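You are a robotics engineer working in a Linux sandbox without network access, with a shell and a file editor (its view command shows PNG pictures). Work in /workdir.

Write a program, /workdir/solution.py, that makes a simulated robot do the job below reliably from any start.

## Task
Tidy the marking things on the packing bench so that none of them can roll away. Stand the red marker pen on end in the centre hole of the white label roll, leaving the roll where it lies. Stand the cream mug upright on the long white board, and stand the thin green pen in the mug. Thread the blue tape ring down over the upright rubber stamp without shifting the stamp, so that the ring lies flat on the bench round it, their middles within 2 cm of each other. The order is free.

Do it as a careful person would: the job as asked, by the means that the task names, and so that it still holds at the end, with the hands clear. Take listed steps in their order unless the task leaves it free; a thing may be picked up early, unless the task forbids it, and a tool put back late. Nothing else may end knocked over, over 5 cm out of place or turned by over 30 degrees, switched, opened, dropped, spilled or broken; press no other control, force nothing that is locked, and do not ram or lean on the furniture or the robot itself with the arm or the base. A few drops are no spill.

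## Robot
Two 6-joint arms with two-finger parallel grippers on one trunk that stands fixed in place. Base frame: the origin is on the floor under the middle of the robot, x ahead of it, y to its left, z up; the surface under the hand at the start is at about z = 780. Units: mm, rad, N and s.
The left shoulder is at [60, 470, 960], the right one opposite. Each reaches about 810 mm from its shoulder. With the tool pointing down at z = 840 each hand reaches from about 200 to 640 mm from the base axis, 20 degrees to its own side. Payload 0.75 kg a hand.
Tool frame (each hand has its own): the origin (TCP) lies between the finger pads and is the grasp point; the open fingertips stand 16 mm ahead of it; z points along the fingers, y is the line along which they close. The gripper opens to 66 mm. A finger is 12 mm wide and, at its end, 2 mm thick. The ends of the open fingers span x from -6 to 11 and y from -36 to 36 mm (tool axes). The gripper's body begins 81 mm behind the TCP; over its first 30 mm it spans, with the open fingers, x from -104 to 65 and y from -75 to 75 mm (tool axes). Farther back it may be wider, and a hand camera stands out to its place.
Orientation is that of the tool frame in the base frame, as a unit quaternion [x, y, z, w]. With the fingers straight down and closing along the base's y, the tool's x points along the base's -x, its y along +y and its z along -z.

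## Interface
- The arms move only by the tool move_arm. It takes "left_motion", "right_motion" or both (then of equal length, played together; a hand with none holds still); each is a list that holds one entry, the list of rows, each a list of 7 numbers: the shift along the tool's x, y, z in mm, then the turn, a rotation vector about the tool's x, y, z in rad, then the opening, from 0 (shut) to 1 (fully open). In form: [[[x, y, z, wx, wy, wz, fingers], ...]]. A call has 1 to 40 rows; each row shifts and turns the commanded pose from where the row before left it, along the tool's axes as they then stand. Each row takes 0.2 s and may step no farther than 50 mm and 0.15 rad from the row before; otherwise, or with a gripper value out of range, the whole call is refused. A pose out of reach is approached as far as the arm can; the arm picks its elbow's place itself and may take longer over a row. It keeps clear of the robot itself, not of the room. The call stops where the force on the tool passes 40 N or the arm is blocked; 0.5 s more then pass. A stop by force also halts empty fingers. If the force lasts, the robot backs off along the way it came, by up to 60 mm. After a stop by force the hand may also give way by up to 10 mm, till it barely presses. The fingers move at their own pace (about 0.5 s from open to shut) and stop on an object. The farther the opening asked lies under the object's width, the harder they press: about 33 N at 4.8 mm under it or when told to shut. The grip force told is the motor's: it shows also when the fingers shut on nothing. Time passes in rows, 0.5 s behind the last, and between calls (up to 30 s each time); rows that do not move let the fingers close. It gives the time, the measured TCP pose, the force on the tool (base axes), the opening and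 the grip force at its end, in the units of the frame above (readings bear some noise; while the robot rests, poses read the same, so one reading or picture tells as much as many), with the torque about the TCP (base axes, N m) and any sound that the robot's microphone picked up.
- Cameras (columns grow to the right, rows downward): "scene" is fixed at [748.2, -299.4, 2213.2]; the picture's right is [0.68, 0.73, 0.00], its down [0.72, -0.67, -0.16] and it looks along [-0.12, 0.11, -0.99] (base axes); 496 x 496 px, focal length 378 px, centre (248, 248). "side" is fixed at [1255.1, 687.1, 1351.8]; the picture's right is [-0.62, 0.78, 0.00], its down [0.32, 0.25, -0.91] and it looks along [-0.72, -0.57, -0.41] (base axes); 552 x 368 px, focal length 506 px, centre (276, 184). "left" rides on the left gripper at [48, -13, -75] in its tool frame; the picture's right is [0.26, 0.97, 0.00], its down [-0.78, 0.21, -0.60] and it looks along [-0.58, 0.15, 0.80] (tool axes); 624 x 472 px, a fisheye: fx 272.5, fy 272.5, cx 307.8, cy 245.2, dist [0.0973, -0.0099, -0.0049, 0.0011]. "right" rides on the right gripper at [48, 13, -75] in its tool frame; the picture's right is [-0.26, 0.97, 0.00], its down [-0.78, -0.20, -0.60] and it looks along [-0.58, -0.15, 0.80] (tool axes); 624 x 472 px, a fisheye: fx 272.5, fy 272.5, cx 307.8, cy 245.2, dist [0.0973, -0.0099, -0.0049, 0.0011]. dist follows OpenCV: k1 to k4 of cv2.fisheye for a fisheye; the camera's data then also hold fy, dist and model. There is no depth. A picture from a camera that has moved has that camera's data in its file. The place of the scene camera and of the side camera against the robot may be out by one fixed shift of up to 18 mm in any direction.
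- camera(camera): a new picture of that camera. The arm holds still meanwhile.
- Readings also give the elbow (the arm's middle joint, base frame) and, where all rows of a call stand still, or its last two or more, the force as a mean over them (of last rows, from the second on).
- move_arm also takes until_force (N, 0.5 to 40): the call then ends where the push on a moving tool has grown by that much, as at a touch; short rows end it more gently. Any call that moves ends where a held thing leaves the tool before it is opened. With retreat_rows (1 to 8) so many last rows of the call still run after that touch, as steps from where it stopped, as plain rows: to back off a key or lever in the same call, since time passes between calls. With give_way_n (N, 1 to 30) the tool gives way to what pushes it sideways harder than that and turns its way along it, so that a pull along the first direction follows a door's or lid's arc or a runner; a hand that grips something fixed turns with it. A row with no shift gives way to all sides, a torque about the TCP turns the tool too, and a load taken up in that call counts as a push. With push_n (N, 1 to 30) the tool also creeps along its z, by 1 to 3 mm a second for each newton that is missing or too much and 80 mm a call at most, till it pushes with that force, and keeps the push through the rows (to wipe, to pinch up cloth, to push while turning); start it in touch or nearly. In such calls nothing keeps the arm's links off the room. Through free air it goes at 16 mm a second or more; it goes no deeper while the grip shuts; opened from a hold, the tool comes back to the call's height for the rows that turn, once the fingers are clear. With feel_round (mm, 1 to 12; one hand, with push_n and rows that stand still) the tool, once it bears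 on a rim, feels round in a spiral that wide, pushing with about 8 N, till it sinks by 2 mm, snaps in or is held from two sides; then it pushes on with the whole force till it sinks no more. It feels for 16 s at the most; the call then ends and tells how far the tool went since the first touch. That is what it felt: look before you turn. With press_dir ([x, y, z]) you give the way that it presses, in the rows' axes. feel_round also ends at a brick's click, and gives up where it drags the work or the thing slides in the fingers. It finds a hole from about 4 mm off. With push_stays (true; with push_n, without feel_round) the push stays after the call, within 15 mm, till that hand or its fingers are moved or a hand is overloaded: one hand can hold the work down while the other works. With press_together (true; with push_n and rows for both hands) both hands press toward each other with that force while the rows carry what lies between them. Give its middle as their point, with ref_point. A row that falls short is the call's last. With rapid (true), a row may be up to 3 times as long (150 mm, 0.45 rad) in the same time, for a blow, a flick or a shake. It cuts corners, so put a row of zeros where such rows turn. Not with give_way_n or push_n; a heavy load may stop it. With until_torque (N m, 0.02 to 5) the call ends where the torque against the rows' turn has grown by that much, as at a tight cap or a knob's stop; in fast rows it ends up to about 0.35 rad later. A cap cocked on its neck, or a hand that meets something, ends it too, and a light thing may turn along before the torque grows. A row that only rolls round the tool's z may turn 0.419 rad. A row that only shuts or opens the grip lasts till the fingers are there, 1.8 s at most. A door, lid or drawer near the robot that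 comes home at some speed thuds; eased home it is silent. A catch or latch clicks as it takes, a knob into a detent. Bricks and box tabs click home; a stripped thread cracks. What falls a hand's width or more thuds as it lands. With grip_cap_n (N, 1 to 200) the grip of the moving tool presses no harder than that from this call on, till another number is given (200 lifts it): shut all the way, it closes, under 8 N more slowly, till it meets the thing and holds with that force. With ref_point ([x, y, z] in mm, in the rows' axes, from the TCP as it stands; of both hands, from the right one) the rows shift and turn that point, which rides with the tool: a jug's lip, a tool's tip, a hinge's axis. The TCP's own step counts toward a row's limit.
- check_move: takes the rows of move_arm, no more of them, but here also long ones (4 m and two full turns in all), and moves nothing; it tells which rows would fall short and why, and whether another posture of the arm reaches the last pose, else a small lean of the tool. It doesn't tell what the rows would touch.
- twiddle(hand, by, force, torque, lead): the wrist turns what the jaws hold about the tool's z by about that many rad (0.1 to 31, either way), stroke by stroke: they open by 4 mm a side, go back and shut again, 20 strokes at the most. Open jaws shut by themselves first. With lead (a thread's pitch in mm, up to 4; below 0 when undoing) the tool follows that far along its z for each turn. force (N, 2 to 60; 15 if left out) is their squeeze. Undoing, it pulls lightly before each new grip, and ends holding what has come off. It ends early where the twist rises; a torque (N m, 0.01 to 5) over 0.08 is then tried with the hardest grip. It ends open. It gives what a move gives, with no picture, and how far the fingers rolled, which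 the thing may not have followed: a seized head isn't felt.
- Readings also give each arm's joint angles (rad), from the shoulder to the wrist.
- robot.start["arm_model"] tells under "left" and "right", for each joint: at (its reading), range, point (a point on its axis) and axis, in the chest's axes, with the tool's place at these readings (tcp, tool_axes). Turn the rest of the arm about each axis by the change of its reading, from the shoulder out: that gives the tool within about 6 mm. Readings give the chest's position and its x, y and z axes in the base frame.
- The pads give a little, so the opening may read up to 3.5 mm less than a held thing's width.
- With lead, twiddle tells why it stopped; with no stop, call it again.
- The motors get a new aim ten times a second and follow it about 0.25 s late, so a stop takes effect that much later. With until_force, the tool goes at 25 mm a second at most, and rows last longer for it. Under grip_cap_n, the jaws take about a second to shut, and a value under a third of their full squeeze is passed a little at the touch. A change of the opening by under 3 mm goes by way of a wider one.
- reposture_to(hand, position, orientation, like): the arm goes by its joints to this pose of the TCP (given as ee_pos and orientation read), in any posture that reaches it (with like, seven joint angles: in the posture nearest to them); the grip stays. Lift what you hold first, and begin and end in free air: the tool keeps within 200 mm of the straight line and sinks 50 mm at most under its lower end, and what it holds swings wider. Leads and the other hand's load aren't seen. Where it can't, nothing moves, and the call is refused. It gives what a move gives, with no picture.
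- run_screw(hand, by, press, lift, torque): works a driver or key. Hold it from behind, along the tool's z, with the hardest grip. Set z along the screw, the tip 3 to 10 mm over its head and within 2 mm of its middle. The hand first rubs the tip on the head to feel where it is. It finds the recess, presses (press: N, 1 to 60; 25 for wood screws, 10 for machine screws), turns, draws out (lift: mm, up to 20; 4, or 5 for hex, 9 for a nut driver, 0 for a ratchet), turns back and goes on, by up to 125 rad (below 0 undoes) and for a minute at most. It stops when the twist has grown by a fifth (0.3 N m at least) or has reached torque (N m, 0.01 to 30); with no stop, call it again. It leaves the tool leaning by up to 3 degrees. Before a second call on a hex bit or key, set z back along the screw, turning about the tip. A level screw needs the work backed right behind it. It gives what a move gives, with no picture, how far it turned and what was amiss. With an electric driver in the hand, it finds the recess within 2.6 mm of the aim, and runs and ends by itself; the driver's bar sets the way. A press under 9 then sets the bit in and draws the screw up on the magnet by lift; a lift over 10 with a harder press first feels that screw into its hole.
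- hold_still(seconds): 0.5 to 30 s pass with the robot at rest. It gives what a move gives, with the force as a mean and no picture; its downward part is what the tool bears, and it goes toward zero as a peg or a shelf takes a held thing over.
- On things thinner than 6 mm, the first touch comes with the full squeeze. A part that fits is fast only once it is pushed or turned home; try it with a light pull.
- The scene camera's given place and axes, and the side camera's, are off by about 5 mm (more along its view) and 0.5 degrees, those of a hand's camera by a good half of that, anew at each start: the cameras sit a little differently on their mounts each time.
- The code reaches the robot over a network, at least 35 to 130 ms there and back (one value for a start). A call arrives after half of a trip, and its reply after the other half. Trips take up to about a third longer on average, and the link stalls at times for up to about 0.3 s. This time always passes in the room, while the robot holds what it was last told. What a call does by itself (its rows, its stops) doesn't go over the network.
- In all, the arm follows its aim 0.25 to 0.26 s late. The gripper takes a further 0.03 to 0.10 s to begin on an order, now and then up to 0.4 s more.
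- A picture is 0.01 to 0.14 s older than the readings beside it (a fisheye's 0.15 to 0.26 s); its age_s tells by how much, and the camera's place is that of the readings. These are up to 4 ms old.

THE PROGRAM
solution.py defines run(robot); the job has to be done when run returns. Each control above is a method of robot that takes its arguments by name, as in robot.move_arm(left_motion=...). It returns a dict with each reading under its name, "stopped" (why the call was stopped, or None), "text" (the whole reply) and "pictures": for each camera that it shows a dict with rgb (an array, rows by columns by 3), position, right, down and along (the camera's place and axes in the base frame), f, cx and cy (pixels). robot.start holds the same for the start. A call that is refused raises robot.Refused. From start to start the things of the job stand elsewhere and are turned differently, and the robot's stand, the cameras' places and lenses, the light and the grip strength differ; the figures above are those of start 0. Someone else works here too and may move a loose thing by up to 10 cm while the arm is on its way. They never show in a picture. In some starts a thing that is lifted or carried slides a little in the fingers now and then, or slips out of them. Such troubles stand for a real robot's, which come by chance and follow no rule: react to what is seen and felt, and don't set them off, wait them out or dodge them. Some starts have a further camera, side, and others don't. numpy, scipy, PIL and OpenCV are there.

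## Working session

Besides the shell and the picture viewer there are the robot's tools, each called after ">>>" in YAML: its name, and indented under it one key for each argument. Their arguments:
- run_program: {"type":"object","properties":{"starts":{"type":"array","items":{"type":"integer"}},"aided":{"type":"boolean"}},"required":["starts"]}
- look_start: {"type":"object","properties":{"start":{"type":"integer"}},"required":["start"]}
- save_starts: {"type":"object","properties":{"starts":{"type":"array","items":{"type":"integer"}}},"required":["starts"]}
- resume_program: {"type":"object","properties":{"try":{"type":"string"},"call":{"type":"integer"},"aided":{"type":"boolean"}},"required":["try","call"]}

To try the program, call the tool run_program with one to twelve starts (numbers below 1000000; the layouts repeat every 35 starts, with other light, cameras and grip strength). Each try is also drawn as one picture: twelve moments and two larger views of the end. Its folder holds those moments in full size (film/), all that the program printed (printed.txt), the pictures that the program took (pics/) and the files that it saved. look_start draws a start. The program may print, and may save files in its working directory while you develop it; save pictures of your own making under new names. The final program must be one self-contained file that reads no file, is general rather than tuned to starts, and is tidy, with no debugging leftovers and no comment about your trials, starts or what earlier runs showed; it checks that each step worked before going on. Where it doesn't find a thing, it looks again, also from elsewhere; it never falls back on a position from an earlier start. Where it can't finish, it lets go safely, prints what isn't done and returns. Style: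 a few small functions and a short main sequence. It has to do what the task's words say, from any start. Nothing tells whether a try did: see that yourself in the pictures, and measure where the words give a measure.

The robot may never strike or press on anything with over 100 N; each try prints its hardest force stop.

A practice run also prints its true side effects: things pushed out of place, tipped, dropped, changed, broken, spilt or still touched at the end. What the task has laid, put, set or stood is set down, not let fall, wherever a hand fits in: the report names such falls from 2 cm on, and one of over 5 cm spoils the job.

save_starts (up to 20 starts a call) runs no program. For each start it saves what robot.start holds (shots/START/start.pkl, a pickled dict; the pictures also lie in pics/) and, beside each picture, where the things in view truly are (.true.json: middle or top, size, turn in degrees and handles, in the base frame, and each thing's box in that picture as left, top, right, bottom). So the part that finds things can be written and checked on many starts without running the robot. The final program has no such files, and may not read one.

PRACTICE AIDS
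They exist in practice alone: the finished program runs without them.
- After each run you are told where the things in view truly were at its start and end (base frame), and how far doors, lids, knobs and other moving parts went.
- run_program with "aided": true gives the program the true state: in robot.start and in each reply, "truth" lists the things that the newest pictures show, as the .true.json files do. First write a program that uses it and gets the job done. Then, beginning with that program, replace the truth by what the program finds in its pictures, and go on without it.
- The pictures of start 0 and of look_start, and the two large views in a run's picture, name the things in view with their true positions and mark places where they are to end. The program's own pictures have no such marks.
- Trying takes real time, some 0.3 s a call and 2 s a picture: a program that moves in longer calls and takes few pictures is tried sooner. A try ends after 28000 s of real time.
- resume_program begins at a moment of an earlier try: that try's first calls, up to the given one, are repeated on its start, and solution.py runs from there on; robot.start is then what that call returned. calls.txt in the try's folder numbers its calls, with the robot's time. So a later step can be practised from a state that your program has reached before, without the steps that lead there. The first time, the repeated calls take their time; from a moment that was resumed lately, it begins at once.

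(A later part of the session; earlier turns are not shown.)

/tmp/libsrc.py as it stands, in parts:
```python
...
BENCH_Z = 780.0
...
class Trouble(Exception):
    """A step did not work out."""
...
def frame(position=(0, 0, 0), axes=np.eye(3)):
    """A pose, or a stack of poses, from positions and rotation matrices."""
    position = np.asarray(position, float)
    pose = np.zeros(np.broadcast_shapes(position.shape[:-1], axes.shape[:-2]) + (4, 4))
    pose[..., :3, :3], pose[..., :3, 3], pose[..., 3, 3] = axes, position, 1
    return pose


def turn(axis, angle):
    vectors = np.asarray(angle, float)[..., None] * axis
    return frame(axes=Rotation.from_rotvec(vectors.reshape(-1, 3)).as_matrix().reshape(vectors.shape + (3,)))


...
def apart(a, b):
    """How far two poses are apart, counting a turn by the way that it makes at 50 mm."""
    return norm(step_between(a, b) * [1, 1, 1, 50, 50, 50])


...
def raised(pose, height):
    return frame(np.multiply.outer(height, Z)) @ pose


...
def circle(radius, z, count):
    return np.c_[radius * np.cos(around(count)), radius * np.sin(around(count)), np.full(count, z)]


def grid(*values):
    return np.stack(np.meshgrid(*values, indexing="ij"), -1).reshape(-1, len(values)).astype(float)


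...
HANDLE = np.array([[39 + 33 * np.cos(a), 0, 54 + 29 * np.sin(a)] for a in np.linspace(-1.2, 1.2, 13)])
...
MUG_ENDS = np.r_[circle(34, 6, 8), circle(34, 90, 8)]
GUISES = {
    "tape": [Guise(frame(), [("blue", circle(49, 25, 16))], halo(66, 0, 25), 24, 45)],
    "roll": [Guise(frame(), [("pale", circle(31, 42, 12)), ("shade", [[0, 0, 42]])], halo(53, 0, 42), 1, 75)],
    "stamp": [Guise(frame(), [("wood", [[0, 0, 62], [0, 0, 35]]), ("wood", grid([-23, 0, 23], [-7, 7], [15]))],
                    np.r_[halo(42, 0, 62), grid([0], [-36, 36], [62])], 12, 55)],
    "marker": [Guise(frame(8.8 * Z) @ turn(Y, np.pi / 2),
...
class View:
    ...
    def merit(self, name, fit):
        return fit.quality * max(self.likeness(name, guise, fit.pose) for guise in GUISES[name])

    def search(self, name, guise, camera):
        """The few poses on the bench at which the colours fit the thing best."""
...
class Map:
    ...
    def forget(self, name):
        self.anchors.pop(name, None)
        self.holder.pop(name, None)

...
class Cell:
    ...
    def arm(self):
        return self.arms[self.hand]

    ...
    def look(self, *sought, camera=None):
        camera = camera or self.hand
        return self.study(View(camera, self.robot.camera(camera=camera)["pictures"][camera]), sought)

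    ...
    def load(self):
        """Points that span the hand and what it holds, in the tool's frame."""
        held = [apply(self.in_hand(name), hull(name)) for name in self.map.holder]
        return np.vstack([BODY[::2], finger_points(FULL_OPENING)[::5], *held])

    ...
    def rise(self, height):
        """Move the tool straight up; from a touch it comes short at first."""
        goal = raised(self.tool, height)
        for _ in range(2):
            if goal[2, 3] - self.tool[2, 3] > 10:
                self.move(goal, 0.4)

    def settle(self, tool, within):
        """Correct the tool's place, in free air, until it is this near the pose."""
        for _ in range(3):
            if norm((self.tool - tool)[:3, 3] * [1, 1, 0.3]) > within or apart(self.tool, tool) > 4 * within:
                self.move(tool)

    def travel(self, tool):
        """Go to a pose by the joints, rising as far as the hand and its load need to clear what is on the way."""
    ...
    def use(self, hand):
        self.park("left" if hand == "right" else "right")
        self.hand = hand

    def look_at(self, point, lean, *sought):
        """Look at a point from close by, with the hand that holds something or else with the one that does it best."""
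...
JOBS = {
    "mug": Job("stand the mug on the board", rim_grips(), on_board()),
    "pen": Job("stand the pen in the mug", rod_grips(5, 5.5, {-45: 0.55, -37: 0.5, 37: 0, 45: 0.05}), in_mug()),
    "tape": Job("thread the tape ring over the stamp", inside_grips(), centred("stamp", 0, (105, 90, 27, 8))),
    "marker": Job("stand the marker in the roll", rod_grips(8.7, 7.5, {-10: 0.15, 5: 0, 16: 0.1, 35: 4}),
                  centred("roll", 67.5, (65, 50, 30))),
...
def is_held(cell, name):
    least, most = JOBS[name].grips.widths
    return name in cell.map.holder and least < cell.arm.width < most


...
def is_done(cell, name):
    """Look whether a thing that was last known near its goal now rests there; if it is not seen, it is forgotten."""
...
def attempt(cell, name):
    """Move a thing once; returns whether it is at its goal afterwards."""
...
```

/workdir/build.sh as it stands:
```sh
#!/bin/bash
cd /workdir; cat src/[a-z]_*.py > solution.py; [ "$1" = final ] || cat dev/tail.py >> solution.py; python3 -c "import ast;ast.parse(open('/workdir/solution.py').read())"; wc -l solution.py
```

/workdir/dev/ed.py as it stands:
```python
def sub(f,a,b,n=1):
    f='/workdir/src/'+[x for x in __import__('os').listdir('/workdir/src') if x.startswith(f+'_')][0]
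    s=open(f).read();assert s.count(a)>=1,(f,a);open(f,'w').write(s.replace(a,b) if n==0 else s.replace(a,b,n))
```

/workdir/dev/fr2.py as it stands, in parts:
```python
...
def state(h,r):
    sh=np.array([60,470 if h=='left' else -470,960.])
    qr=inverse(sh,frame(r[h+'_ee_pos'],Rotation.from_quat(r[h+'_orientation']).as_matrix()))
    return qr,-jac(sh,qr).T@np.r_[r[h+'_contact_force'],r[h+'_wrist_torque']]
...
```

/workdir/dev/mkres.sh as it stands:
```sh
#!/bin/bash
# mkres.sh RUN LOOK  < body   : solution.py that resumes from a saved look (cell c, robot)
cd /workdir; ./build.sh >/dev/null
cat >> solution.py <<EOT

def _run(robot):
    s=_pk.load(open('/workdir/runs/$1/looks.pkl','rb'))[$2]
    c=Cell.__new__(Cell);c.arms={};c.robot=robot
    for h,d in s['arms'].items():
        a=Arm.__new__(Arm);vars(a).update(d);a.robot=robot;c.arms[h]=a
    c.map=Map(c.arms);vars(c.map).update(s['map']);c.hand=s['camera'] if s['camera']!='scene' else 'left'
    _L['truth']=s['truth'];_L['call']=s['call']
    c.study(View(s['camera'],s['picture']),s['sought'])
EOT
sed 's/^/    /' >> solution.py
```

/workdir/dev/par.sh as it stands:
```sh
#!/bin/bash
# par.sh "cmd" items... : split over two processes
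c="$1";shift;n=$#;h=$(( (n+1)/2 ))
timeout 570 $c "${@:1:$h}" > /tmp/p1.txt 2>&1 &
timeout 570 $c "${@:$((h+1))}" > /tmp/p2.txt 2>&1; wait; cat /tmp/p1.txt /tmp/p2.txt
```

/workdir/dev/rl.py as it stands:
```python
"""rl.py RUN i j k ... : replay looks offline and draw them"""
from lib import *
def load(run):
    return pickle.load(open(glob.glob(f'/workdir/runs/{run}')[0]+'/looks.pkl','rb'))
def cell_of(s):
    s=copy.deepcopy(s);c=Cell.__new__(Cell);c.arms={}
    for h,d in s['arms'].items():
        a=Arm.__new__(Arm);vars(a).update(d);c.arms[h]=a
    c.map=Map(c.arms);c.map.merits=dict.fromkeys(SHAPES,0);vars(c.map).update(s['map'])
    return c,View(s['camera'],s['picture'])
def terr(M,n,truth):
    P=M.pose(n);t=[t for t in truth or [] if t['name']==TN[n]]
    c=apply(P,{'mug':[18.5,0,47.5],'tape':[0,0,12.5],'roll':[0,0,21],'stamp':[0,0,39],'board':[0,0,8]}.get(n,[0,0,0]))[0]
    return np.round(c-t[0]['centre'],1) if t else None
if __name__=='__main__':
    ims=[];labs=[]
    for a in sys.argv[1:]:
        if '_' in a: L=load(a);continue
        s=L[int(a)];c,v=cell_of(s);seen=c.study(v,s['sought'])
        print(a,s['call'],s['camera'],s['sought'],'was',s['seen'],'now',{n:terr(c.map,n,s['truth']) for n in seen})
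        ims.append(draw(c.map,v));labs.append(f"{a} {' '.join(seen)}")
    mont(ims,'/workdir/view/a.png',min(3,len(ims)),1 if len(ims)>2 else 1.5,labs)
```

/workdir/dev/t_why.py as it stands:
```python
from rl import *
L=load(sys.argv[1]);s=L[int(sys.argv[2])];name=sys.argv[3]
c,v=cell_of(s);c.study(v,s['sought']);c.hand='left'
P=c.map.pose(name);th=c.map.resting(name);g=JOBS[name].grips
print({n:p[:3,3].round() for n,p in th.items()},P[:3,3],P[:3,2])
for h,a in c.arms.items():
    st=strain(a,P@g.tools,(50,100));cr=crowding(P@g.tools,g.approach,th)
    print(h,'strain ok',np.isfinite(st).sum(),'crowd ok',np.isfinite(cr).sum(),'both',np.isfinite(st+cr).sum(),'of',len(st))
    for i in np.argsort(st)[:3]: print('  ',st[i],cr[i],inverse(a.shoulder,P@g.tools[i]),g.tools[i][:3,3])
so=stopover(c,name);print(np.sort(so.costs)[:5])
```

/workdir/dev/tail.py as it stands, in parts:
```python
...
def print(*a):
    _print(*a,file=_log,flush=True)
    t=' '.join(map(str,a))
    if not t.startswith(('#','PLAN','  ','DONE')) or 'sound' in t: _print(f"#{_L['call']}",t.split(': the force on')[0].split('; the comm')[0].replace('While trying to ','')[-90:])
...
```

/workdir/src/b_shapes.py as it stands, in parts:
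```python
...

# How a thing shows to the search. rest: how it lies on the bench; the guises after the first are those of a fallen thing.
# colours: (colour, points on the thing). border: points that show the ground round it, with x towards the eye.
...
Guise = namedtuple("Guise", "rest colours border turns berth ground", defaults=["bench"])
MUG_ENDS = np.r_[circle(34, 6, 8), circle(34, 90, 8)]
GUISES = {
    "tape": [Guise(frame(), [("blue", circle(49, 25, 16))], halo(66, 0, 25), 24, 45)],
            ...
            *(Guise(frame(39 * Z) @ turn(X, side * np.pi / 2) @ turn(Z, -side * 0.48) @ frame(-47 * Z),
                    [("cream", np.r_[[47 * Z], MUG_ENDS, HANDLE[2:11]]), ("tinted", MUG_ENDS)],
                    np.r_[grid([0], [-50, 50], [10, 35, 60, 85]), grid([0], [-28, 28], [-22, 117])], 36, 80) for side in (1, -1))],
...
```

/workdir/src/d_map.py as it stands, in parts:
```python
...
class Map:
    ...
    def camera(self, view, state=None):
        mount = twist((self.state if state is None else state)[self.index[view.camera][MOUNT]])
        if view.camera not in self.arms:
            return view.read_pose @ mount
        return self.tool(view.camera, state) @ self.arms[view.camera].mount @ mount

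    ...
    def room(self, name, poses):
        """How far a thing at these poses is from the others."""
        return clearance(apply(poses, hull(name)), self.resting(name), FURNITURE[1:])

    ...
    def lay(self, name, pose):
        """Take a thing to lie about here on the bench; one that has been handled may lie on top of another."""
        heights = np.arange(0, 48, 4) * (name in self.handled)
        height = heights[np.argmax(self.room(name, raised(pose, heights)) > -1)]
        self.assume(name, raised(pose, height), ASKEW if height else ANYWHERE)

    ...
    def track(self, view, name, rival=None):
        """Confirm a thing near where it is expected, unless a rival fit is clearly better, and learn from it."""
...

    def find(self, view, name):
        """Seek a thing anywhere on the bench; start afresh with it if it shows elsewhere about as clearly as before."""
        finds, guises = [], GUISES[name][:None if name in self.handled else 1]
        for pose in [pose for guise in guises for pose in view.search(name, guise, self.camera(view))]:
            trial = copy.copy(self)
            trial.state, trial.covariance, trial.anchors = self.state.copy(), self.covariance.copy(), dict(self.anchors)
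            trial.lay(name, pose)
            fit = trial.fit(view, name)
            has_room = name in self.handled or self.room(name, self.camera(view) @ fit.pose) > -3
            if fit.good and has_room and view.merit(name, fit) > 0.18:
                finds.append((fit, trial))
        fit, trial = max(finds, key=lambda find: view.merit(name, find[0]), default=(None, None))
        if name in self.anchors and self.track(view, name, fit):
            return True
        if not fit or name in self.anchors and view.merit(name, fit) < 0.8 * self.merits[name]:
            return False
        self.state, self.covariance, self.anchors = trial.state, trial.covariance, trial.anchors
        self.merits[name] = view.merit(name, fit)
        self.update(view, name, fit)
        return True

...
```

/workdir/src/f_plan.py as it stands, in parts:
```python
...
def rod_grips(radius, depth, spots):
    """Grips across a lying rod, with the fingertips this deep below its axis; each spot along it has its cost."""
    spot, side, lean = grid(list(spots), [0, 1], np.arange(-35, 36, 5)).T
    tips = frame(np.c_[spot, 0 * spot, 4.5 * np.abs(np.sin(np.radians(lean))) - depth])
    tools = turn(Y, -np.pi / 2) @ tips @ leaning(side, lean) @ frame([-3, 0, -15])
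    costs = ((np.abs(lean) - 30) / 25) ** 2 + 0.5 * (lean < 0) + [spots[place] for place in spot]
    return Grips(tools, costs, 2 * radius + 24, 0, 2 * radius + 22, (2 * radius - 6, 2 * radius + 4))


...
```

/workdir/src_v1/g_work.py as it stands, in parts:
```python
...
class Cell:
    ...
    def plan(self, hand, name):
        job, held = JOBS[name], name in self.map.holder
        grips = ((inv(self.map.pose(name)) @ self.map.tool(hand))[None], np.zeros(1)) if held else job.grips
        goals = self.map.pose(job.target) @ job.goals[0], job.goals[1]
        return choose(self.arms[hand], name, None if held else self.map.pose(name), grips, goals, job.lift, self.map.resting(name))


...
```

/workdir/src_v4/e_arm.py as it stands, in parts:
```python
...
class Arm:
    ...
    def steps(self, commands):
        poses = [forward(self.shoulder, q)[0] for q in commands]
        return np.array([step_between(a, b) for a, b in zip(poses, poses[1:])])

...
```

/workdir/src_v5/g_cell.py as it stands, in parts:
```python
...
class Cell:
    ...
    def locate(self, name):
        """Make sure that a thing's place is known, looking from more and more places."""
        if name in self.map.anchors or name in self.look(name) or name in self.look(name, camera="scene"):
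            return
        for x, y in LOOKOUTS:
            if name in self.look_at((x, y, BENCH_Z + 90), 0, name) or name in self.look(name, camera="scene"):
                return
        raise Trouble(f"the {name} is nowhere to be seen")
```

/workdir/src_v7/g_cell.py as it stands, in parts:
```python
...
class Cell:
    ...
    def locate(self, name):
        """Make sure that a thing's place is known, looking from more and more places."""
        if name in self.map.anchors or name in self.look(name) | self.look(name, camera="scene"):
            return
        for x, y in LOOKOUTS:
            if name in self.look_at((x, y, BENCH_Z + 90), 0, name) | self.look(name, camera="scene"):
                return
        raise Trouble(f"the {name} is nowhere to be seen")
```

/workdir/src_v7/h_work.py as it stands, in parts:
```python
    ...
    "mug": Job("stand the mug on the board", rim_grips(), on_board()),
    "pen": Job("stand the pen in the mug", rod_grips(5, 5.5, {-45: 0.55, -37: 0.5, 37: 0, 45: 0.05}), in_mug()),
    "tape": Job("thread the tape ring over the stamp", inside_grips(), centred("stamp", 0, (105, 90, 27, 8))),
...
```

View /workdir/view/a.png

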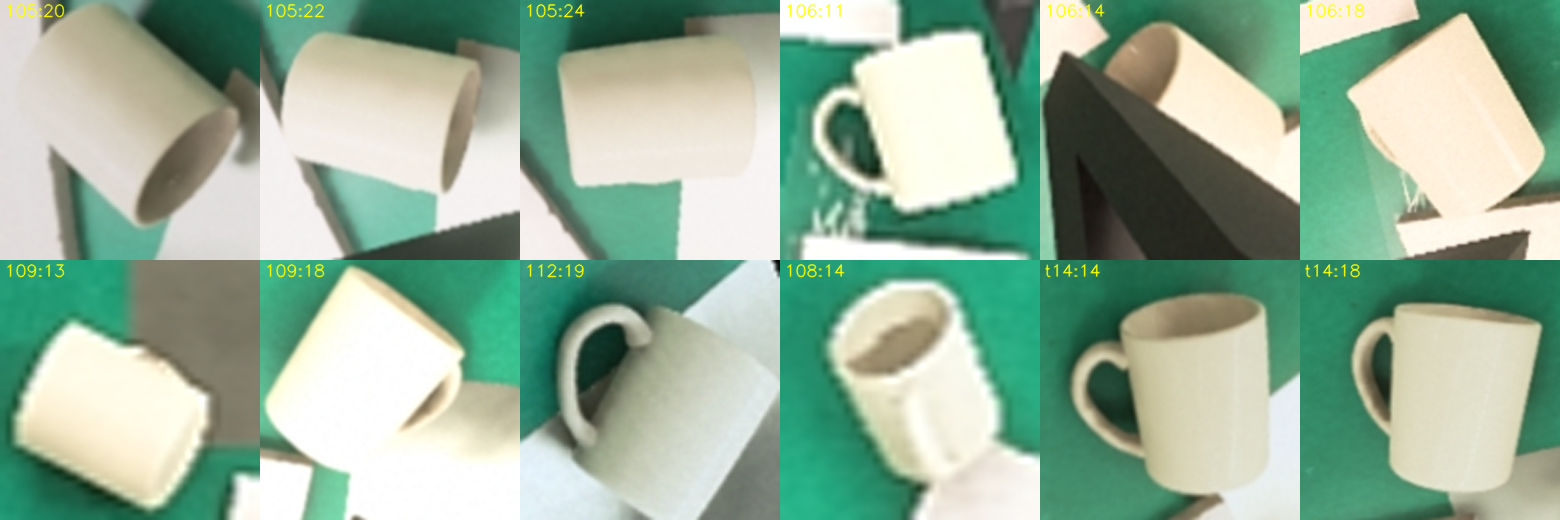

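```bash
cd /workdir/dev; cat > /tmp/e.py <<'E'
from ed import sub
sub('b','''[("cream", np.r_[[47 * Z], MUG_ENDS, HANDLE[2:11]]), ("tinted", MUG_ENDS)],''','''[("cream", np.r_[[47 * Z], circle(34, 6, 8), circle(34, 90, 8), HANDLE[2:11]])],''')
sub('b','''MUG_ENDS = np.r_[circle(34, 6, 8), circle(34, 90, 8)]
''','')
s=open('/workdir/src/d_map.py').read()
a=s.index('    def find(self');b=s.index('        if name in self.anchors and self.track(view, name, fit)')
sub('d',s[a:b],'''    def sightings(self, view, name):
        """Fits of a thing anywhere on the bench, each with a copy of the map that has it there.

        A toppled thing is sought only from high above, where its two ends can be told apart.
        """
        usual, *toppled = GUISES[name]
        for guise in [usual] + toppled * (name in self.handled and view.camera == "scene"):
            for pose in view.search(name, guise, self.camera(view)):
                trial = copy.copy(self)
                trial.state, trial.covariance, trial.anchors = self.state.copy(), self.covariance.copy(), dict(self.anchors)
                trial.lay(name, pose)
                fit = trial.fit(view, name)
                has_room = name in self.handled or self.room(name, self.camera(view) @ fit.pose) > -3
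                if fit.good and has_room and view.merit(name, fit) > 0.18 and (guise is usual or fit.quality > 0.85):
                    yield fit, trial

    def find(self, view, name):
        """Seek a thing anywhere on the bench; start afresh with it if it shows elsewhere about as clearly as before."""
        fit, trial = max(self.sightings(view, name), key=lambda found: view.merit(name, found[0]), default=(None, None))
''')
sub('b','the guises after the first are those of a fallen thing','the guises after the first are toppled ones')
sub('g','''        if name in self.map.anchors or name in self.look(name) | self.look(name, camera="scene"):''','''        if name in self.map.anchors or name in self.look(name) or name in self.look(name, camera="scene"):''')
sub('g','''            if name in self.look_at((x, y, BENCH_Z + 90), 0, name) | self.look(name, camera="scene"):''','''            if name in self.look_at((x, y, BENCH_Z + 90), 0, name) or name in self.look(name, camera="scene"):''')
# rods
sub('f','''    spot, side, lean = grid(list(spots), [0, 1], np.arange(-35, 36, 5)).T
''','''    spot, side, lean, roll = grid(list(spots), [0, 1], np.arange(-50, 36, 5), [0, -0.3, 0.3]).T
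''')
sub('f','turn(Y, -np.pi / 2) @ tips @','turn(Y, -np.pi / 2) @ turn(X, roll) @ tips @')
sub('f','0.5 * (lean < 0) + [spots','0.5 * (lean < 0) + 4 * (lean < -35) + 8 * (roll != 0) + [spots')
sub('h','{-45: 0.55, -37: 0.5, 37: 0, 45: 0.05}','{-45: 0.55, -37: 0.5, 0: 4, 37: 0, 45: 0.05}')
E
PYTHONPATH=. python3 /tmp/e.py
V=1 timeout 250 ./par.sh "python3 t_refind.py mug" 029_start105:15,17,19 029_start106:11,13 029_start109:11,13 029_start112:11,13,14,16,18,20 013_start14:11,13 | sed -E 's/ \(\[[0-9,-]*\] t[^)]*!\)//g' | cut -c1-200;  V=1 timeout 200 python3 t_refind.py pen 029_start110:23,24,26,29 029_start107:25,26 | cut -c1-250; timeout 100 python3 t_why.py 029_start107 26 pen
```

```text
029_start105:15 scene 5.0s (array([ 1.4, -3.8, -0.5]), 0.41, 90) 88 ([590,229,819] t90 h-89 q0.76 m0.27) ([938,-241,819] t90 h-4 q0.65 m0.35) ([590,227,820] t90 h90 q0.97 m0.41) ([949,-120,819] t90 h-
029_start105:17 scene 5.1s (array([ 1.9, -3.3, -0.5]), 0.42, 90) 88 ([938,-241,819] t90 h-4 q0.65 m0.35) ([591,227,820] t90 h90 q0.97 m0.42) ([952,-115,819] t90 h-12 q0.61 m0.12)
029_start105:19 scene 5.2s (array([ 1.6, -3.3, -0.5]), 0.41, 90) 88 ([590,230,819] t90 h-88 q0.75 m0.27) ([938,-240,819] t90 h-4 q0.66 m0.36) ([590,227,820] t90 h90 q0.97 m0.41) ([955,-88,820] t90 h-9
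029_start106:11 scene 4.3s (array([ 0.6, -2.1, -0.5]), 0.52, 90) 89 ([542,259,819] t90 h-154 q0.96 m0.52) ([944,-54,819] t90 h-9 q0.62 m0.12) ([959,67,820] t90 h177 q0.64 m0.33) ([541,258,819] t90 h26
029_start106:13 scene 5.7s (array([-0.2, -1.3, -0.5]), 0.58, 90) 89 ([541,260,819] t90 h-154 q0.95 m0.58) ([946,-52,819] t90 h-5 q0.62 m0.12) ([959,67,819] t90 h177 q0.64 m0.33) ([540,259,819] t90 h26
029_start109:11 scene 5.3s NOT FOUND 89 ([929,-110,818] t90 h-5 q0.77 m0.41) ([951,58,819] t90 h-4 q0.67 m0.24) ([952,57,819] t90 h-2 q0.67 m0.31) ([929,-110,818] t90 h177 q0.71 m0.35)
029_start109:13 scene 5.6s (array([ -2. , -11.8,  -0.5]), 0.54, 90) 89 ([536,395,819] t90 h-30 q0.82 m0.45) ([927,-111,818] t90 h-5 q0.79 m0.42) ([949,56,819] t90 h-4 q0.65 m0.24) ([537,394,819] t90 h
029_start112:11 scene 5.6s NOT FOUND 89 ([998,-107,819] t90 h-4 q0.68 m0.13) ([999,-107,819] t90 h175 q0.60 m0.11)
029_start112:13 scene 4.6s NOT FOUND 89 ([998,-106,819] t90 h-3 q0.70 m0.13) ([999,-107,819] t90 h175 q0.61 m0.12)
029_start112:14 scene 4.1s NOT FOUND 89 ([644,375,836] t14 h-77 q0.60 m0.18) ([998,-106,819] t90 h-3 q0.70 m0.13) ([999,-107,819] t90 h175 q0.60 m0.12)
029_start112:16 scene 4.0s NOT FOUND 89 ([998,-106,819] t90 h-3 q0.70 m0.13) ([999,-107,819] t90 h175 q0.61 m0.12)
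029_start112:18 scene 4.5s NOT FOUND 89 ([998,-106,819] t90 h-3 q0.70 m0.13) ([999,-107,819] t90 h175 q0.62 m0.12)
029_start112:20 scene 5.1s NOT FOUND 89 ([998,-106,819] t90 h-3 q0.71 m0.14) ([999,-107,819] t90 h175 q0.61 m0.12)
013_start14:11 scene 5.6s (array([ 1.8, -2.4, -0.5]), 0.54, 90) 89 ([495,339,820] t90 h157 q0.98 m0.54) ([959,-35,819] t90 h176 q0.64 m0.33) ([945,-156,819] t90 h-3 q0.74 m0.14) ([495,340,819] t90 h15
013_start14:13 scene 5.8s (array([ 1.6, -1.6, -0.5]), 0.55, 90) 89 ([495,340,819] t90 h157 q0.98 m0.55) ([958,-35,819] t90 h175 q0.65 m0.33) ([495,340,819] t90 h157 q0.90 m0.42) ([958,-33,819] t90 h-2
029_start110:23 left 1.1s (array([-0.1,  0.1, -0. ]), 0.31, 90) 18 ([474,23,785] t90 h50 q0.97 m0.31)
029_start110:24 left 1.0s (array([0.4, 0.9, 0. ]), 0.62, 90) 18 ([474,24,785] t90 h50 q0.96 m0.62)
029_start110:26 right 1.3s (array([2.2, 2.2, 0. ]), 0.33, 90) 18 ([476,25,785] t90 h50 q0.79 m0.33)
029_start110:29 right 1.2s (array([2.6, 2.7, 0. ]), 0.34, 90) 18 ([477,26,785] t90 h50 q0.82 m0.34)
029_start107:25 left 1.0s (array([-2.5,  2.7, -0. ]), 0.86, 90) 178 ([506,57,784] t90 h-138 q0.93 m0.84) ([506,57,785] t90 h-138 q0.95 m0.86) ([506,57,784] t90 h-138 q0.93 m0.84)
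029_start107:26 left 1.1s (array([-1.4,  4.1,  0. ]), 0.81, 90) 178 ([507,58,785] t90 h-138 q0.95 m0.81)
{'tape': array([ 256., -172.,  780.]), 'roll': array([408.,  50., 779.]), 'stamp': array([ 429., -149.,  780.]), 'marker': array([324., 140., 788.]), 'mug': array([736., 194., 798.]), 'board': array([711., 104., 780.])} [506.06  57.48 784.92] [-0.74 -0.67 -0.  ]
left strain ok 159 crowd ok 248 both 56 of 540
   0.1668796616314239 inf [-0.83  0.88  1.11  0.11  0.86 -1.64] [-9.65 -2.98 35.32]
   0.16747251625788132 inf [-0.82  0.88  1.11 -0.    0.86  1.58] [-9.08 -2.81 48.  ]
   0.1676036396192925 inf [-0.85  0.88  1.11  0.12  0.86 -1.66] [-9.65 -2.98 43.32]
right strain ok 55 crowd ok 248 both 2 of 540
   0.14632114596389553 inf [ 1.01  0.92  1.15 -0.7   0.64  0.66] [-10.59  -3.28  51.15]
   0.20130534228491717 inf [ 0.81  0.89  1.16  0.42  0.57 -0.15] [-10.74   3.32  49.9 ]
   0.21115631931325174 inf [ 1.    0.95  1.09 -0.68  0.66  0.62] [-10.59  -3.28  43.15]
[3.21 3.34 3.34 3.37 3.43]
```

```bash
cd /workdir; cat > dev/mkrec.sh <<'E'
#!/bin/bash
# mkrec.sh RUN LOOK "names"
cd /workdir; dev/mkres.sh $1 $2 <<EOT
c.map.handled={'mug','$3'.split()[0]}
for n in '$3'.split():
    print('RESULT',n,is_done(c,n) or any(attempt(c,n) for _ in range(3)))
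EOT
E
chmod +x dev/mkrec.sh; dev/mkrec.sh 013_start14 8 "mug"; grep -o "#[0-9]* LOOK8 " runs/013_start14/log.txt runs/029_start10[69]/log.txt;  grep -o "#[0-9]* LOOK11 " runs/029_start108/log.txt; python3 -c "
import pickle
s=pickle.load(open('runs/013_start14/looks.pkl','rb'))[8];print(s['map'].keys(),s['arms']['left'].keys(),len(s['map']['state']))"; dev/mkrec.sh 029_start106 8 "mug"
```

```text
runs/013_start14/log.txt:#17 LOOK8 
runs/029_start106/log.txt:#20 LOOK8 
runs/029_start109/log.txt:#20 LOOK8 
#24 LOOK11 
dict_keys(['index', 'state', 'covariance', 'anchors', 'holder', 'last_pose']) dict_keys(['hand', 'shoulder', 'mount', 'pose', 'width', 'opening', 'q', 'command', 'play', 'push', 'offset']) 114
```

>>> resume_program:
  try: "029_start106"
  call: 20
  aided: true

```text
start 106: the program ran to its end; ended at 160 s after 47 calls; force stops 3, the hardest at 49 N; side effects: mug tipped; mug was dropped, not set down; mug was let fall 5 cm into its place; picture: runs/031_start106/film.png
truly, at the start (base frame, mm): marker pen middle [402.0, 356.0, 789.0], turned 124.0 degrees; large label roll middle [410.0, 200.0, 801.0], turned -90.0 degrees; mug middle [368.0, 479.0, 827.0], turned 9.0 degrees; stop board middle [799.0, 294.0, 788.0], turned 98.0 degrees; pen middle [323.0, 134.0, 785.0], turned 77.0 degrees; masking tape middle [298.0, -229.0, 792.0], turned -165.0 degrees; packing bench top top [550.0, -290.0, 780.0], turned -90.0 degrees; rubber stamp middle [489.0, -20.0, 819.0], turned -90.0 degrees; backing paper strip middle [485.0, 150.0, 780.0], its own corners [[457.0, 232.0, 780.0], [484.0, 64.0, 781.0], [513.0, 68.0, 781.0], [487.0, 236.0, 780.0]], 100% lying open
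truly, at the end (base frame, mm): marker pen middle [402.0, 356.0, 789.0], turned 124.0 degrees; large label roll middle [410.0, 200.0, 801.0], turned -90.0 degrees; mug middle [572.0, 242.0, 811.0], turned -60.0 degrees; stop board middle [799.0, 294.0, 788.0], turned 98.0 degrees; pen middle [323.0, 134.0, 785.0], turned 77.0 degrees; masking tape middle [298.0, -229.0, 792.0], turned -165.0 degrees; packing bench top top [550.0, -290.0, 780.0], turned -90.0 degrees; backing paper strip middle [485.0, 150.0, 780.0], its own corners [[457.0, 232.0, 780.0], [484.0, 64.0, 781.0], [513.0, 68.0, 781.0], [487.0, 236.0, 780.0]], 100% lying open; rubber stamp middle [489.0, -20.0, 819.0], turned -90.0 degrees; paper scrap middle [469.0, -668.0, 780.0], turned -90.0 degrees
truly, parts that move: bulb box flap turns from 0 (shut) to 150 (open) degrees: 0 at the start, 0 to 0 on the way, 0 at the end; bulb box flap turns from 0 (shut) to 150 (open) degrees: 0 at the start, 0 to 0 on the way, 0 at the end
#32 stand the mug on the board: the left arm stopped in row 4 (left hand)
#43 stand the mug on the board: the left arm stopped in row 4 (left hand)
#66 stand the mug on the board: the left arm stopped in row 4 (left hand)
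#67 RESULT mug False
picks  mug mug mug mug mug
```

```bash
cd /workdir; python3 dev/log.py 031_start106 0 45 | cut -c1-170; cd dev; timeout 200 python3 rl.py 031_start106 2 3 4 5 6 7 | cut -c1-60
```

```text
#20 LOOK0 left [] f1.0 board q0.96 [-1.2 -1.2 -0.] tilt 0/0 
#21 l insp/travel p[573,266,1050] F[-19,10,-8] w=27.9 
#22 LOOK1 left [] f1.0 board q0.97 [-1.3 -1.1 -0.] tilt 0/0 
#23 l insp/travel p[574,267,1053] F[-9,4,-7] w=27.9 
#24 LOOK2 left [] f1.0 board q0.97 [-1.6 -0.9 -0.] tilt 0/0 
DONE? mug False
#25 LOOK3 left ['mug'] f1.0 board q0.96 [-1.7 -0.8 -0.] tilt 0/0 MISSED ['mug']
#26 LOOK4 scene ['mug'] fNone mug q0.97 [-0. -1.7 -0.5] tilt 90/89|board q0.99 [-1.7 -0.7 -0.] tilt 0/0
#27 l prepare/prepare/insp/travel p[549,338,1027] F[20,-3,4] w=27.9 
#28 LOOK5 left ['mug'] f0.92 mug q0.91 [-1.3 -0.4 -0.5] tilt 90/89|board q1.0 [-1.4 0.3 -0.1] tilt 0/0
PLAN left board 20.82 lean 31 [-0.66 0.52 1.75 0.71 0.87 1.58] grip [-34. -12. 98.] -> [704. 245. 894.] -60 [-0.51 0.87 1.1 1.22 0.66 -1.56] 0.0s
PLAN none right board 0.0s
#29 l pick/approach/travel p[462,253,907] F[4,-2,5] w=36.0 
#30 LOOK6 left [] fNone mug q0.85 [-2.2 -0.2 -0.5] tilt 90/89
#31 l pick/approach/settle/move p[480,260,869] F[-8,-4,25] w=34.7  miss [0.5 -9.2 15.6]
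#32 l pick/approach/settle/move p[481,260,870] F[0,0,4] w=37.1 STOP@4
While trying to stand the mug on the board: the left arm STOP@4
#33 l empty_hand/rise/move p[481,259,916] F[0,2,-10] w=36.0  miss [-0.8 -0.1 -5.6]
DONE? mug False
#34 l prepare/prepare/insp/travel p[522,245,1025] F[-19,11,-8] w=36.0 
#35 LOOK7 left ['mug'] f0.77 board q0.93 [-2.1 0.7 -0.] tilt 0/0MISSED ['mug']
#36 LOOK8 left ['mug'] f0.78 board q0.89 [-2.2 0.8 -0.] tilt 0/0MISSED ['mug']
#37 LOOK9 scene ['mug'] fNone mug q0.96 [-1.9 -1.2 -0.5] tilt 90/89|board q0.98 [-2.2 0.8 -0.] tilt 0/0
#38 l prepare/prepare/insp/travel p[528,242,1026] F[-18,12,-8] w=36.0 
#39 LOOK10 left ['mug'] f0.82 mug q0.96 [-2.6 -0.8 -0.4] tilt 90/89|board q0.94 [-2.3 0.7 0.] tilt 0/0
PLAN left board 20.8 lean 31 [-0.66 0.55 1.71 0.69 0.9 1.58] grip [-34. -12. 98.] -> [704. 245. 894.] -60 [-0.51 0.86 1.11 1.22 0.67 -1.56] 0.0s
PLAN none right board 0.0s
#40 l pick/approach/travel p[468,249,906] F[14,-12,-3] w=36.0 
#41 LOOK11 left [] fNone mug q0.81 [-2.2 -1. -0.5] tilt 90/89
#42 l pick/approach/settle/move p[484,259,868] F[-10,-2,25] w=34.3  miss [-2.2 -7.1 13.9]
#43 l pick/approach/settle/move p[485,259,868] F[-1,0,3] w=35.4 STOP@4
While trying to stand the mug on the board: the left arm STOP@4
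#44 l empty_hand/rise/move p[485,258,915] F[-1,0,-9] w=35.7  miss [-0.6 0. -5.1]
DONE? mug False
#45 l prepare/prepare/insp/travel p[528,242,1026] F[-19,11,-7] w=35.7 
2 24 left [] was {'board'} now {'board': array([-1.6, -0.9, 
3 25 left ['mug'] was {'board'} now {'board': array([-1.7, -
4 26 scene ['mug'] was {'roll', 'stamp', 'mug', 'pen', 'boar
5 28 left ['mug'] was {'roll', 'stamp', 'mug', 'pen', 'board
6 30 left [] was {'mug', 'pen', 'roll'} now {'mug': array([-
7 35 left ['mug'] was {'pen', 'board', 'roll'} now {'pen': a
```

View /workdir/view/a.png

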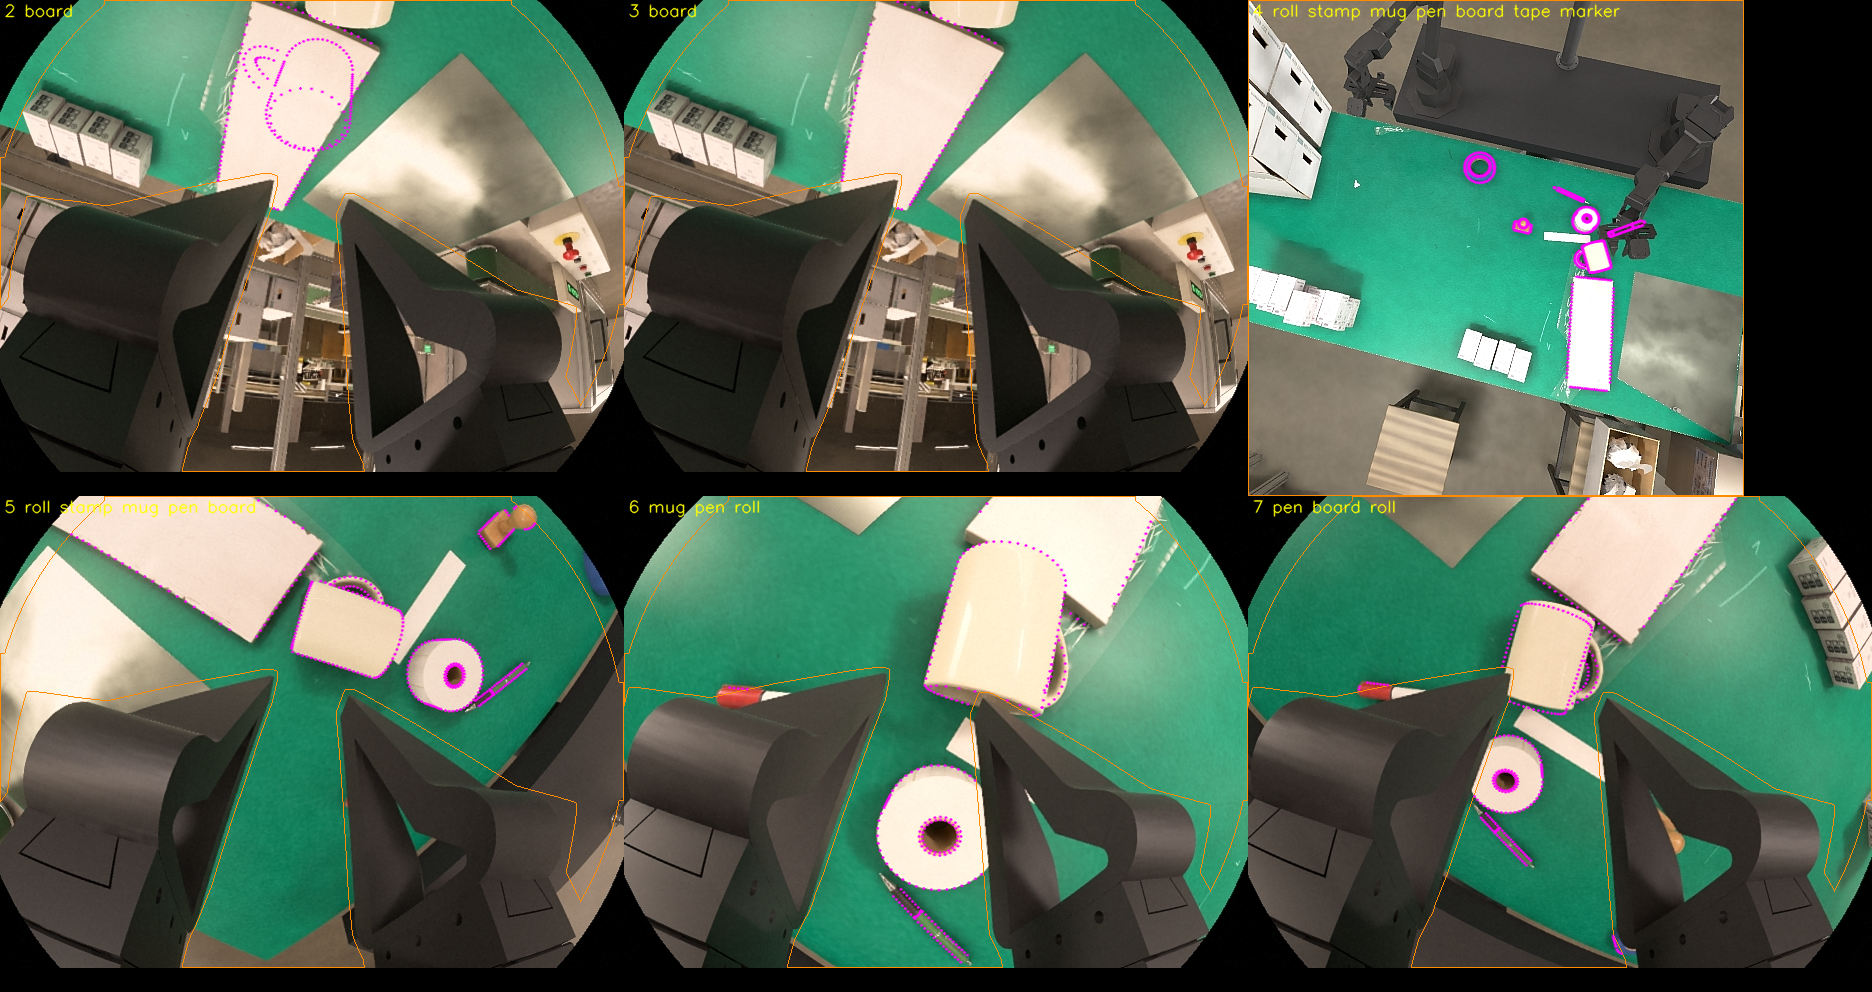

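```bash
cd /workdir/dev; cat > /tmp/e.py <<'E'
from ed import sub
sub('h','''    planned = cell.map.pose(name) @ plan.grip
    cell.use(plan.hand)
    cell.arm.opening = JOBS[name].grips.approach
    cell.travel(raised(planned, 35) @ frame(-50 * Z))
''','''    planned, up = cell.map.pose(name) @ plan.grip, cell.map.pose(name)[:3, :3] @ GUISES[name][0].rest[2, :3]
    cell.use(plan.hand)
    cell.arm.opening = JOBS[name].grips.approach
    cell.travel(frame(35 * up) @ planned @ frame(-50 * Z))
''')
sub('h','cell.settle(raised(planned, 32), within)','cell.settle(frame(32 * up) @ planned, within)')
sub('h','"""Bring the fingers to a thing, looking','"""Bring the fingers to a thing from its upper side, looking')
E
PYTHONPATH=. python3 /tmp/e.py; cd ..; dev/mkrec.sh 031_start106 4 "mug"
```

```text
(no output)
```

>>> resume_program:
  try: "031_start106"
  call: 26
  aided: true

```text
start 106: the program ran to its end; ended at 224 s after 79 calls; force stops 0; side effects: mug tipped; picture: runs/032_start106/film.png
truly, at the start (base frame, mm): marker pen middle [402.0, 356.0, 789.0], turned 124.0 degrees; large label roll middle [410.0, 200.0, 801.0], turned -90.0 degrees; mug middle [368.0, 479.0, 827.0], turned 9.0 degrees; stop board middle [799.0, 294.0, 788.0], turned 98.0 degrees; pen middle [323.0, 134.0, 785.0], turned 77.0 degrees; masking tape middle [298.0, -229.0, 792.0], turned -165.0 degrees; packing bench top top [550.0, -290.0, 780.0], turned -90.0 degrees; rubber stamp middle [489.0, -20.0, 819.0], turned -90.0 degrees; backing paper strip middle [485.0, 150.0, 780.0], its own corners [[457.0, 232.0, 780.0], [484.0, 64.0, 781.0], [513.0, 68.0, 781.0], [487.0, 236.0, 780.0]], 100% lying open
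truly, at the end (base frame, mm): marker pen middle [402.0, 356.0, 789.0], turned 124.0 degrees; large label roll middle [410.0, 200.0, 801.0], turned -90.0 degrees; mug middle [535.0, 253.0, 811.0], turned -71.0 degrees; stop board middle [799.0, 294.0, 788.0], turned 98.0 degrees; pen middle [323.0, 134.0, 785.0], turned 77.0 degrees; masking tape middle [298.0, -229.0, 792.0], turned -165.0 degrees; packing bench top top [550.0, -290.0, 780.0], turned -90.0 degrees; backing paper strip middle [485.0, 150.0, 780.0], its own corners [[457.0, 232.0, 780.0], [484.0, 64.0, 781.0], [513.0, 68.0, 781.0], [487.0, 236.0, 780.0]], 100% lying open; rubber stamp middle [489.0, -20.0, 819.0], turned -90.0 degrees; paper scrap middle [469.0, -668.0, 780.0], turned -90.0 degrees
#55 stand the mug on the board: the hand gets no hold of the mug
#81 stand the mug on the board: the hand gets no hold of the mug
#105 stand the mug on the board: the hand gets no hold of the mug
#105 RESULT mug False
picks  mug mug mug mug mug mug mug mug mug mug mug mug
```

```bash
cd /workdir; python3 dev/log.py 032_start106 0 52 | cut -c1-170
```

```text
#26 LOOK0 scene ['mug'] fNone mug q0.97 [-0. -1.7 -0.5] tilt 90/89|board q0.99 [-1.7 -0.7 -0.] tilt 0/0
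DONE? mug False
#27 l prepare/prepare/insp/travel p[550,338,1027] F[21,-4,4] w=27.9 
#28 LOOK1 left ['mug'] f0.92 mug q0.9 [-1.1 -0.6 -0.4] tilt 90/89|board q1.0 [-1.2 0.3 -0.1] tilt 0/0
PLAN left board 20.82 lean 31 [-0.66 0.52 1.75 0.71 0.87 1.58] grip [-34. -12. 98.] -> [705. 245. 894.] -60 [-0.51 0.87 1.1 1.22 0.66 -1.56] 0.0s
PLAN none right board 0.0s
#29 l pick/approach/travel p[431,237,870] F[2,-2,6] w=36.0 
#30 LOOK2 left [] fNone mug q0.94 [-2.3 -0.2 -0.2] tilt 90/89
#31 l pick/approach/settle/move p[449,252,824] F[2,-4,5] w=36.0  miss [-0.1 -2.5 0.6]
#32 LOOK3 left [] fNone mug q0.97 [-2.4 -0.3 -0.] tilt 90/89 
#33 l pick/approach/move p[477,269,824] F[-12,7,4] w=36.0  miss [-0.9 1.2 -0.1]
#34 LOOK4 left [] fNone mug q0.92 [-2.6 -0.2 0.1] tilt 90/89 
#35 l _run/pick/lift/grip p[478,268,824] F[-13,9,3] w=7.1 
#36 l pick/lift/rise/move p[476,269,846] F[2,-2,-13] w=5.4  miss [-1.8 1.1 -6.6]
#37 LOOK5 left [] fNone mug* q0.82 [-2.5 -0.4 2.1] tilt 76/78 
#38 l pick/lift/move p[478,269,848] F[1,-1,-13] w=5.4  miss [-0.1 -1.4 0.2]
#39 l pick/lift/let_go/grip p[479,268,852] F[-2,0,-11] w=28.6 
#40 l lift/let_go/rise/move p[478,269,950] F[0,0,-10] w=28.2  miss [-0.9 1.2 4.6]
#41 l prepare/prepare/insp/travel p[509,259,1049] F[0,0,-8] w=28.2 
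#42 LOOK6 left ['mug'] f0.77 mug q0.8 [-1.4 -2. 6.] tilt 79/89|board q0.99 [4.2 1.8 -0.1] tilt 0/0
PLAN left board 6.55 lean 41 [-0.62 0.39 2.11 1.41 0.46 0.79] grip [-28. -23. 92.] -> [687. 243. 888.] -40 [-0.44 0.83 1.01 0.48 0.73 -0.76] 0.1s
PLAN none right board 0.0s
#43 l pick/approach/travel p[412,268,872] F[10,-9,-6] w=36.4 
#44 LOOK7 left [] f0.62 board q0.95 [4.2 1.9 -0.] tilt 0/0
#45 l pick/approach/move p[469,279,894] F[-11,7,2] w=36.4  miss [-0.7 -3.3 -0.3]
#46 l prepare/prepare/insp/travel p[506,243,1040] F[-16,11,-8] w=36.4 
#47 LOOK8 left ['mug'] f0.85 mug q0.84 [-1.4 -1.9 4.4] tilt 80/89|board q0.95 [4.9 1.9 -0.] tilt 0/0
PLAN left board 7.02 lean 35 [-0.65 0.43 1.92 0.9 0.73 1.52] grip [-34. -12. 94.] -> [685. 243. 889.] -45 [-0.43 0.77 1.16 0.56 0.54 -0.79] 0.1s
PLAN none right board 0.0s
#48 l pick/approach/travel p[416,261,886] F[11,-10,-4] w=36.4 
#49 LOOK9 left [] f0.77 
#50 l pick/approach/move p[469,283,904] F[-11,6,2] w=36.4  miss [-2.1 -1.5 -2.7]
#51 l prepare/prepare/insp/travel p[498,259,1042] F[1,0,-8] w=36.4 
#52 LOOK10 left ['mug'] f0.82 mug q0.81 [-1.3 -1.8 3.5] tilt 80/89|board q1.0 [5.4 2.1 -0.] tilt 0/0
PLAN left board 7.17 lean 35 [-0.65 0.43 1.92 0.91 0.72 1.51] grip [-34. -12. 94.] -> [685. 243. 889.] -45 [-0.43 0.77 1.16 0.56 0.54 -0.79] 0.1s
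PLAN none right board 0.0s
```

```bash
cd /workdir/dev; cat > /tmp/e.py <<'E'
from ed import sub
sub('h','cell.map.pose(name)[:3, :3] @ GUISES[name][0].rest[2, :3]','cell.map.up(name)')
sub('d','''    def resting(self''','''    def up(self, name):
        """The way that a thing's usual upper side faces."""
        return self.pose(name)[:3, :3] @ GUISES[name][0].rest[2, :3]

    def resting(self''')
sub('h','''    """Grip a thing and raise it a little; False if it slides too far in the fingers and is put back, or slips out."""
    rest_z = cell.map.pose(name)[2, 3]
''','''    """Grip a thing and raise it a little; False if it slides too far in the fingers and is put back, or slips out.

    A toppled thing rights itself in the fingers as it rises, which is followed in several steps.
    """
    rest_z, toppled = cell.map.pose(name)[2, 3], cell.map.up(name)[2] < 0.5
''')
sub('h','''    if is_held(cell, name):
        cell.rise(28)
        cell.look()
''','''    for _ in range(4 if toppled else 1):
        if is_held(cell, name):
            cell.rise(28)
            cell.look()
''')
sub('h','if slide < 12 and','if toppled or slide < 12 and')
sub('h','''            return goal
    raise Trouble(f"the hand gets''','''            return goal
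    cell.map.forget(name)
    raise Trouble(f"the hand gets''')
E
PYTHONPATH=. python3 /tmp/e.py; cd ..; dev/mkrec.sh 031_start106 4 "mug"
```

```text
(no output)
```

>>> resume_program:
  try: "031_start106"
  call: 26
  aided: true

```text
start 106: the program ran to its end; ended at 124 s after 25 calls; force stops 0; side effects: none; picture: runs/033_start106/film.png
truly, at the start (base frame, mm): marker pen middle [402.0, 356.0, 789.0], turned 124.0 degrees; large label roll middle [410.0, 200.0, 801.0], turned -90.0 degrees; mug middle [368.0, 479.0, 827.0], turned 9.0 degrees; stop board middle [799.0, 294.0, 788.0], turned 98.0 degrees; pen middle [323.0, 134.0, 785.0], turned 77.0 degrees; masking tape middle [298.0, -229.0, 792.0], turned -165.0 degrees; packing bench top top [550.0, -290.0, 780.0], turned -90.0 degrees; rubber stamp middle [489.0, -20.0, 819.0], turned -90.0 degrees; backing paper strip middle [485.0, 150.0, 780.0], its own corners [[457.0, 232.0, 780.0], [484.0, 64.0, 781.0], [513.0, 68.0, 781.0], [487.0, 236.0, 780.0]], 100% lying open
truly, at the end (base frame, mm): marker pen middle [402.0, 356.0, 789.0], turned 124.0 degrees; large label roll middle [410.0, 200.0, 801.0], turned -90.0 degrees; mug middle [734.0, 300.0, 843.0], turned 73.0 degrees; stop board middle [799.0, 294.0, 788.0], turned 98.0 degrees; pen middle [323.0, 134.0, 785.0], turned 77.0 degrees; masking tape middle [298.0, -229.0, 792.0], turned -165.0 degrees; packing bench top top [550.0, -290.0, 780.0], turned -90.0 degrees; backing paper strip middle [485.0, 150.0, 780.0], its own corners [[457.0, 232.0, 780.0], [484.0, 64.0, 781.0], [513.0, 68.0, 781.0], [487.0, 236.0, 780.0]], 100% lying open; paper scrap middle [469.0, -668.0, 780.0], turned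 -90.0 degrees; rubber stamp middle [489.0, -20.0, 819.0], turned -90.0 degrees; bulb box flap middle [914.0, 79.0, 804.0], turned to 0.0 degrees (shut 0.0, open 150.0); bulb box flap middle [901.0, 22.0, 804.0], turned to 0.0 degrees (shut 0.0, open 150.0)
truly, parts that move: bulb box flap turns from 0 (shut) to 150 (open) degrees: 0 at the start, 0 to 0 on the way, 0 at the end; bulb box flap turns from 0 (shut) to 150 (open) degrees: 0 at the start, 0 to 0 on the way, 0 at the end; bulb box flap turns from 0 (shut) to 150 (open) degrees: 0 at the start, 0 to 0 on the way, 0 at the end
#51 RESULT mug True
picks  mug
```

```bash
cd /workdir; python3 dev/log.py 033_start106 35 72 | cut -c1-170
```

```text
#35 l _run/pick/lift/grip p[478,269,823] F[-10,5,5] w=7.5 
#36 l pick/lift/rise/move p[476,270,845] F[-1,0,-13] w=5.4  miss [-2.8 1.5 -6.4]
#37 LOOK5 left [] fNone mug* q0.82 [-2.7 -0.3 1.9] tilt 76/78 
#38 l pick/lift/rise/move p[477,269,874] F[2,-1,-13] w=5.4  miss [0. -1.2 -0.4]
#39 LOOK6 left [] fNone mug* q0.81 [-3.2 -1. 2.2] tilt 76/78
#40 l pick/lift/rise/move p[479,270,904] F[-1,0,-13] w=5.4  miss [-0.7 -0.4 0.6]
#41 LOOK7 left [] fNone mug* q0.82 [-3. -1.3 1.4] tilt 76/78
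#42 l pick/lift/rise/move p[479,271,932] F[2,0,-14] w=5.4  miss [-1.2 0.7 0.1]
#43 LOOK8 left [] fNone mug* q0.88 [-2.7 -1.1 2.] tilt 76/78
PLAN left board 1.53 lean 29 [-0.65 0.33 1.64 0.56 1.1 1.84] grip [-44. 10. 96.] -> [714. 243. 892.] -60 [-0.5 0.9 1.03 1.19 0.67 -1.52] 0.0s
#44 l place/lower/travel p[697,245,928] F[-20,12,0] w=5.4 
#45 LOOK9 left [] f0.58 mug* q0.85 [-5.6 2.3 2.1] tilt 13/11|board q0.95 [-2.2 0.9 -0.1] tilt 0/0 
#46 l place/lower/move p[715,240,900] F[-17,7,7] w=5.4  miss [1.7 -2.3 13.2]
#47 LOOK10 left [] f0.6 mug* q0.84 [-4.1 2. 1.9] tilt 13/11|board q1.0 [-2.2 0.9 -0.1] tilt 0/0 
#48 l _run/place/let_go/grip p[716,240,900] F[-1,1,0] w=28.6 
#49 l place/let_go/rise/move p[717,242,940] F[-1,0,-8] w=28.6  miss [0.9 3. -6.8]
#50 l insp/travel p[615,253,1035] F[22,-12,2] w=28.6 
#51 LOOK11 left [] f0.93 mug q0.85 [-0.9 2.3 0.5] tilt 2/0|board q0.98 [-2.1 1.3 -0.1] tilt 0/0 
DONE? mug True
RESULT mug True
```

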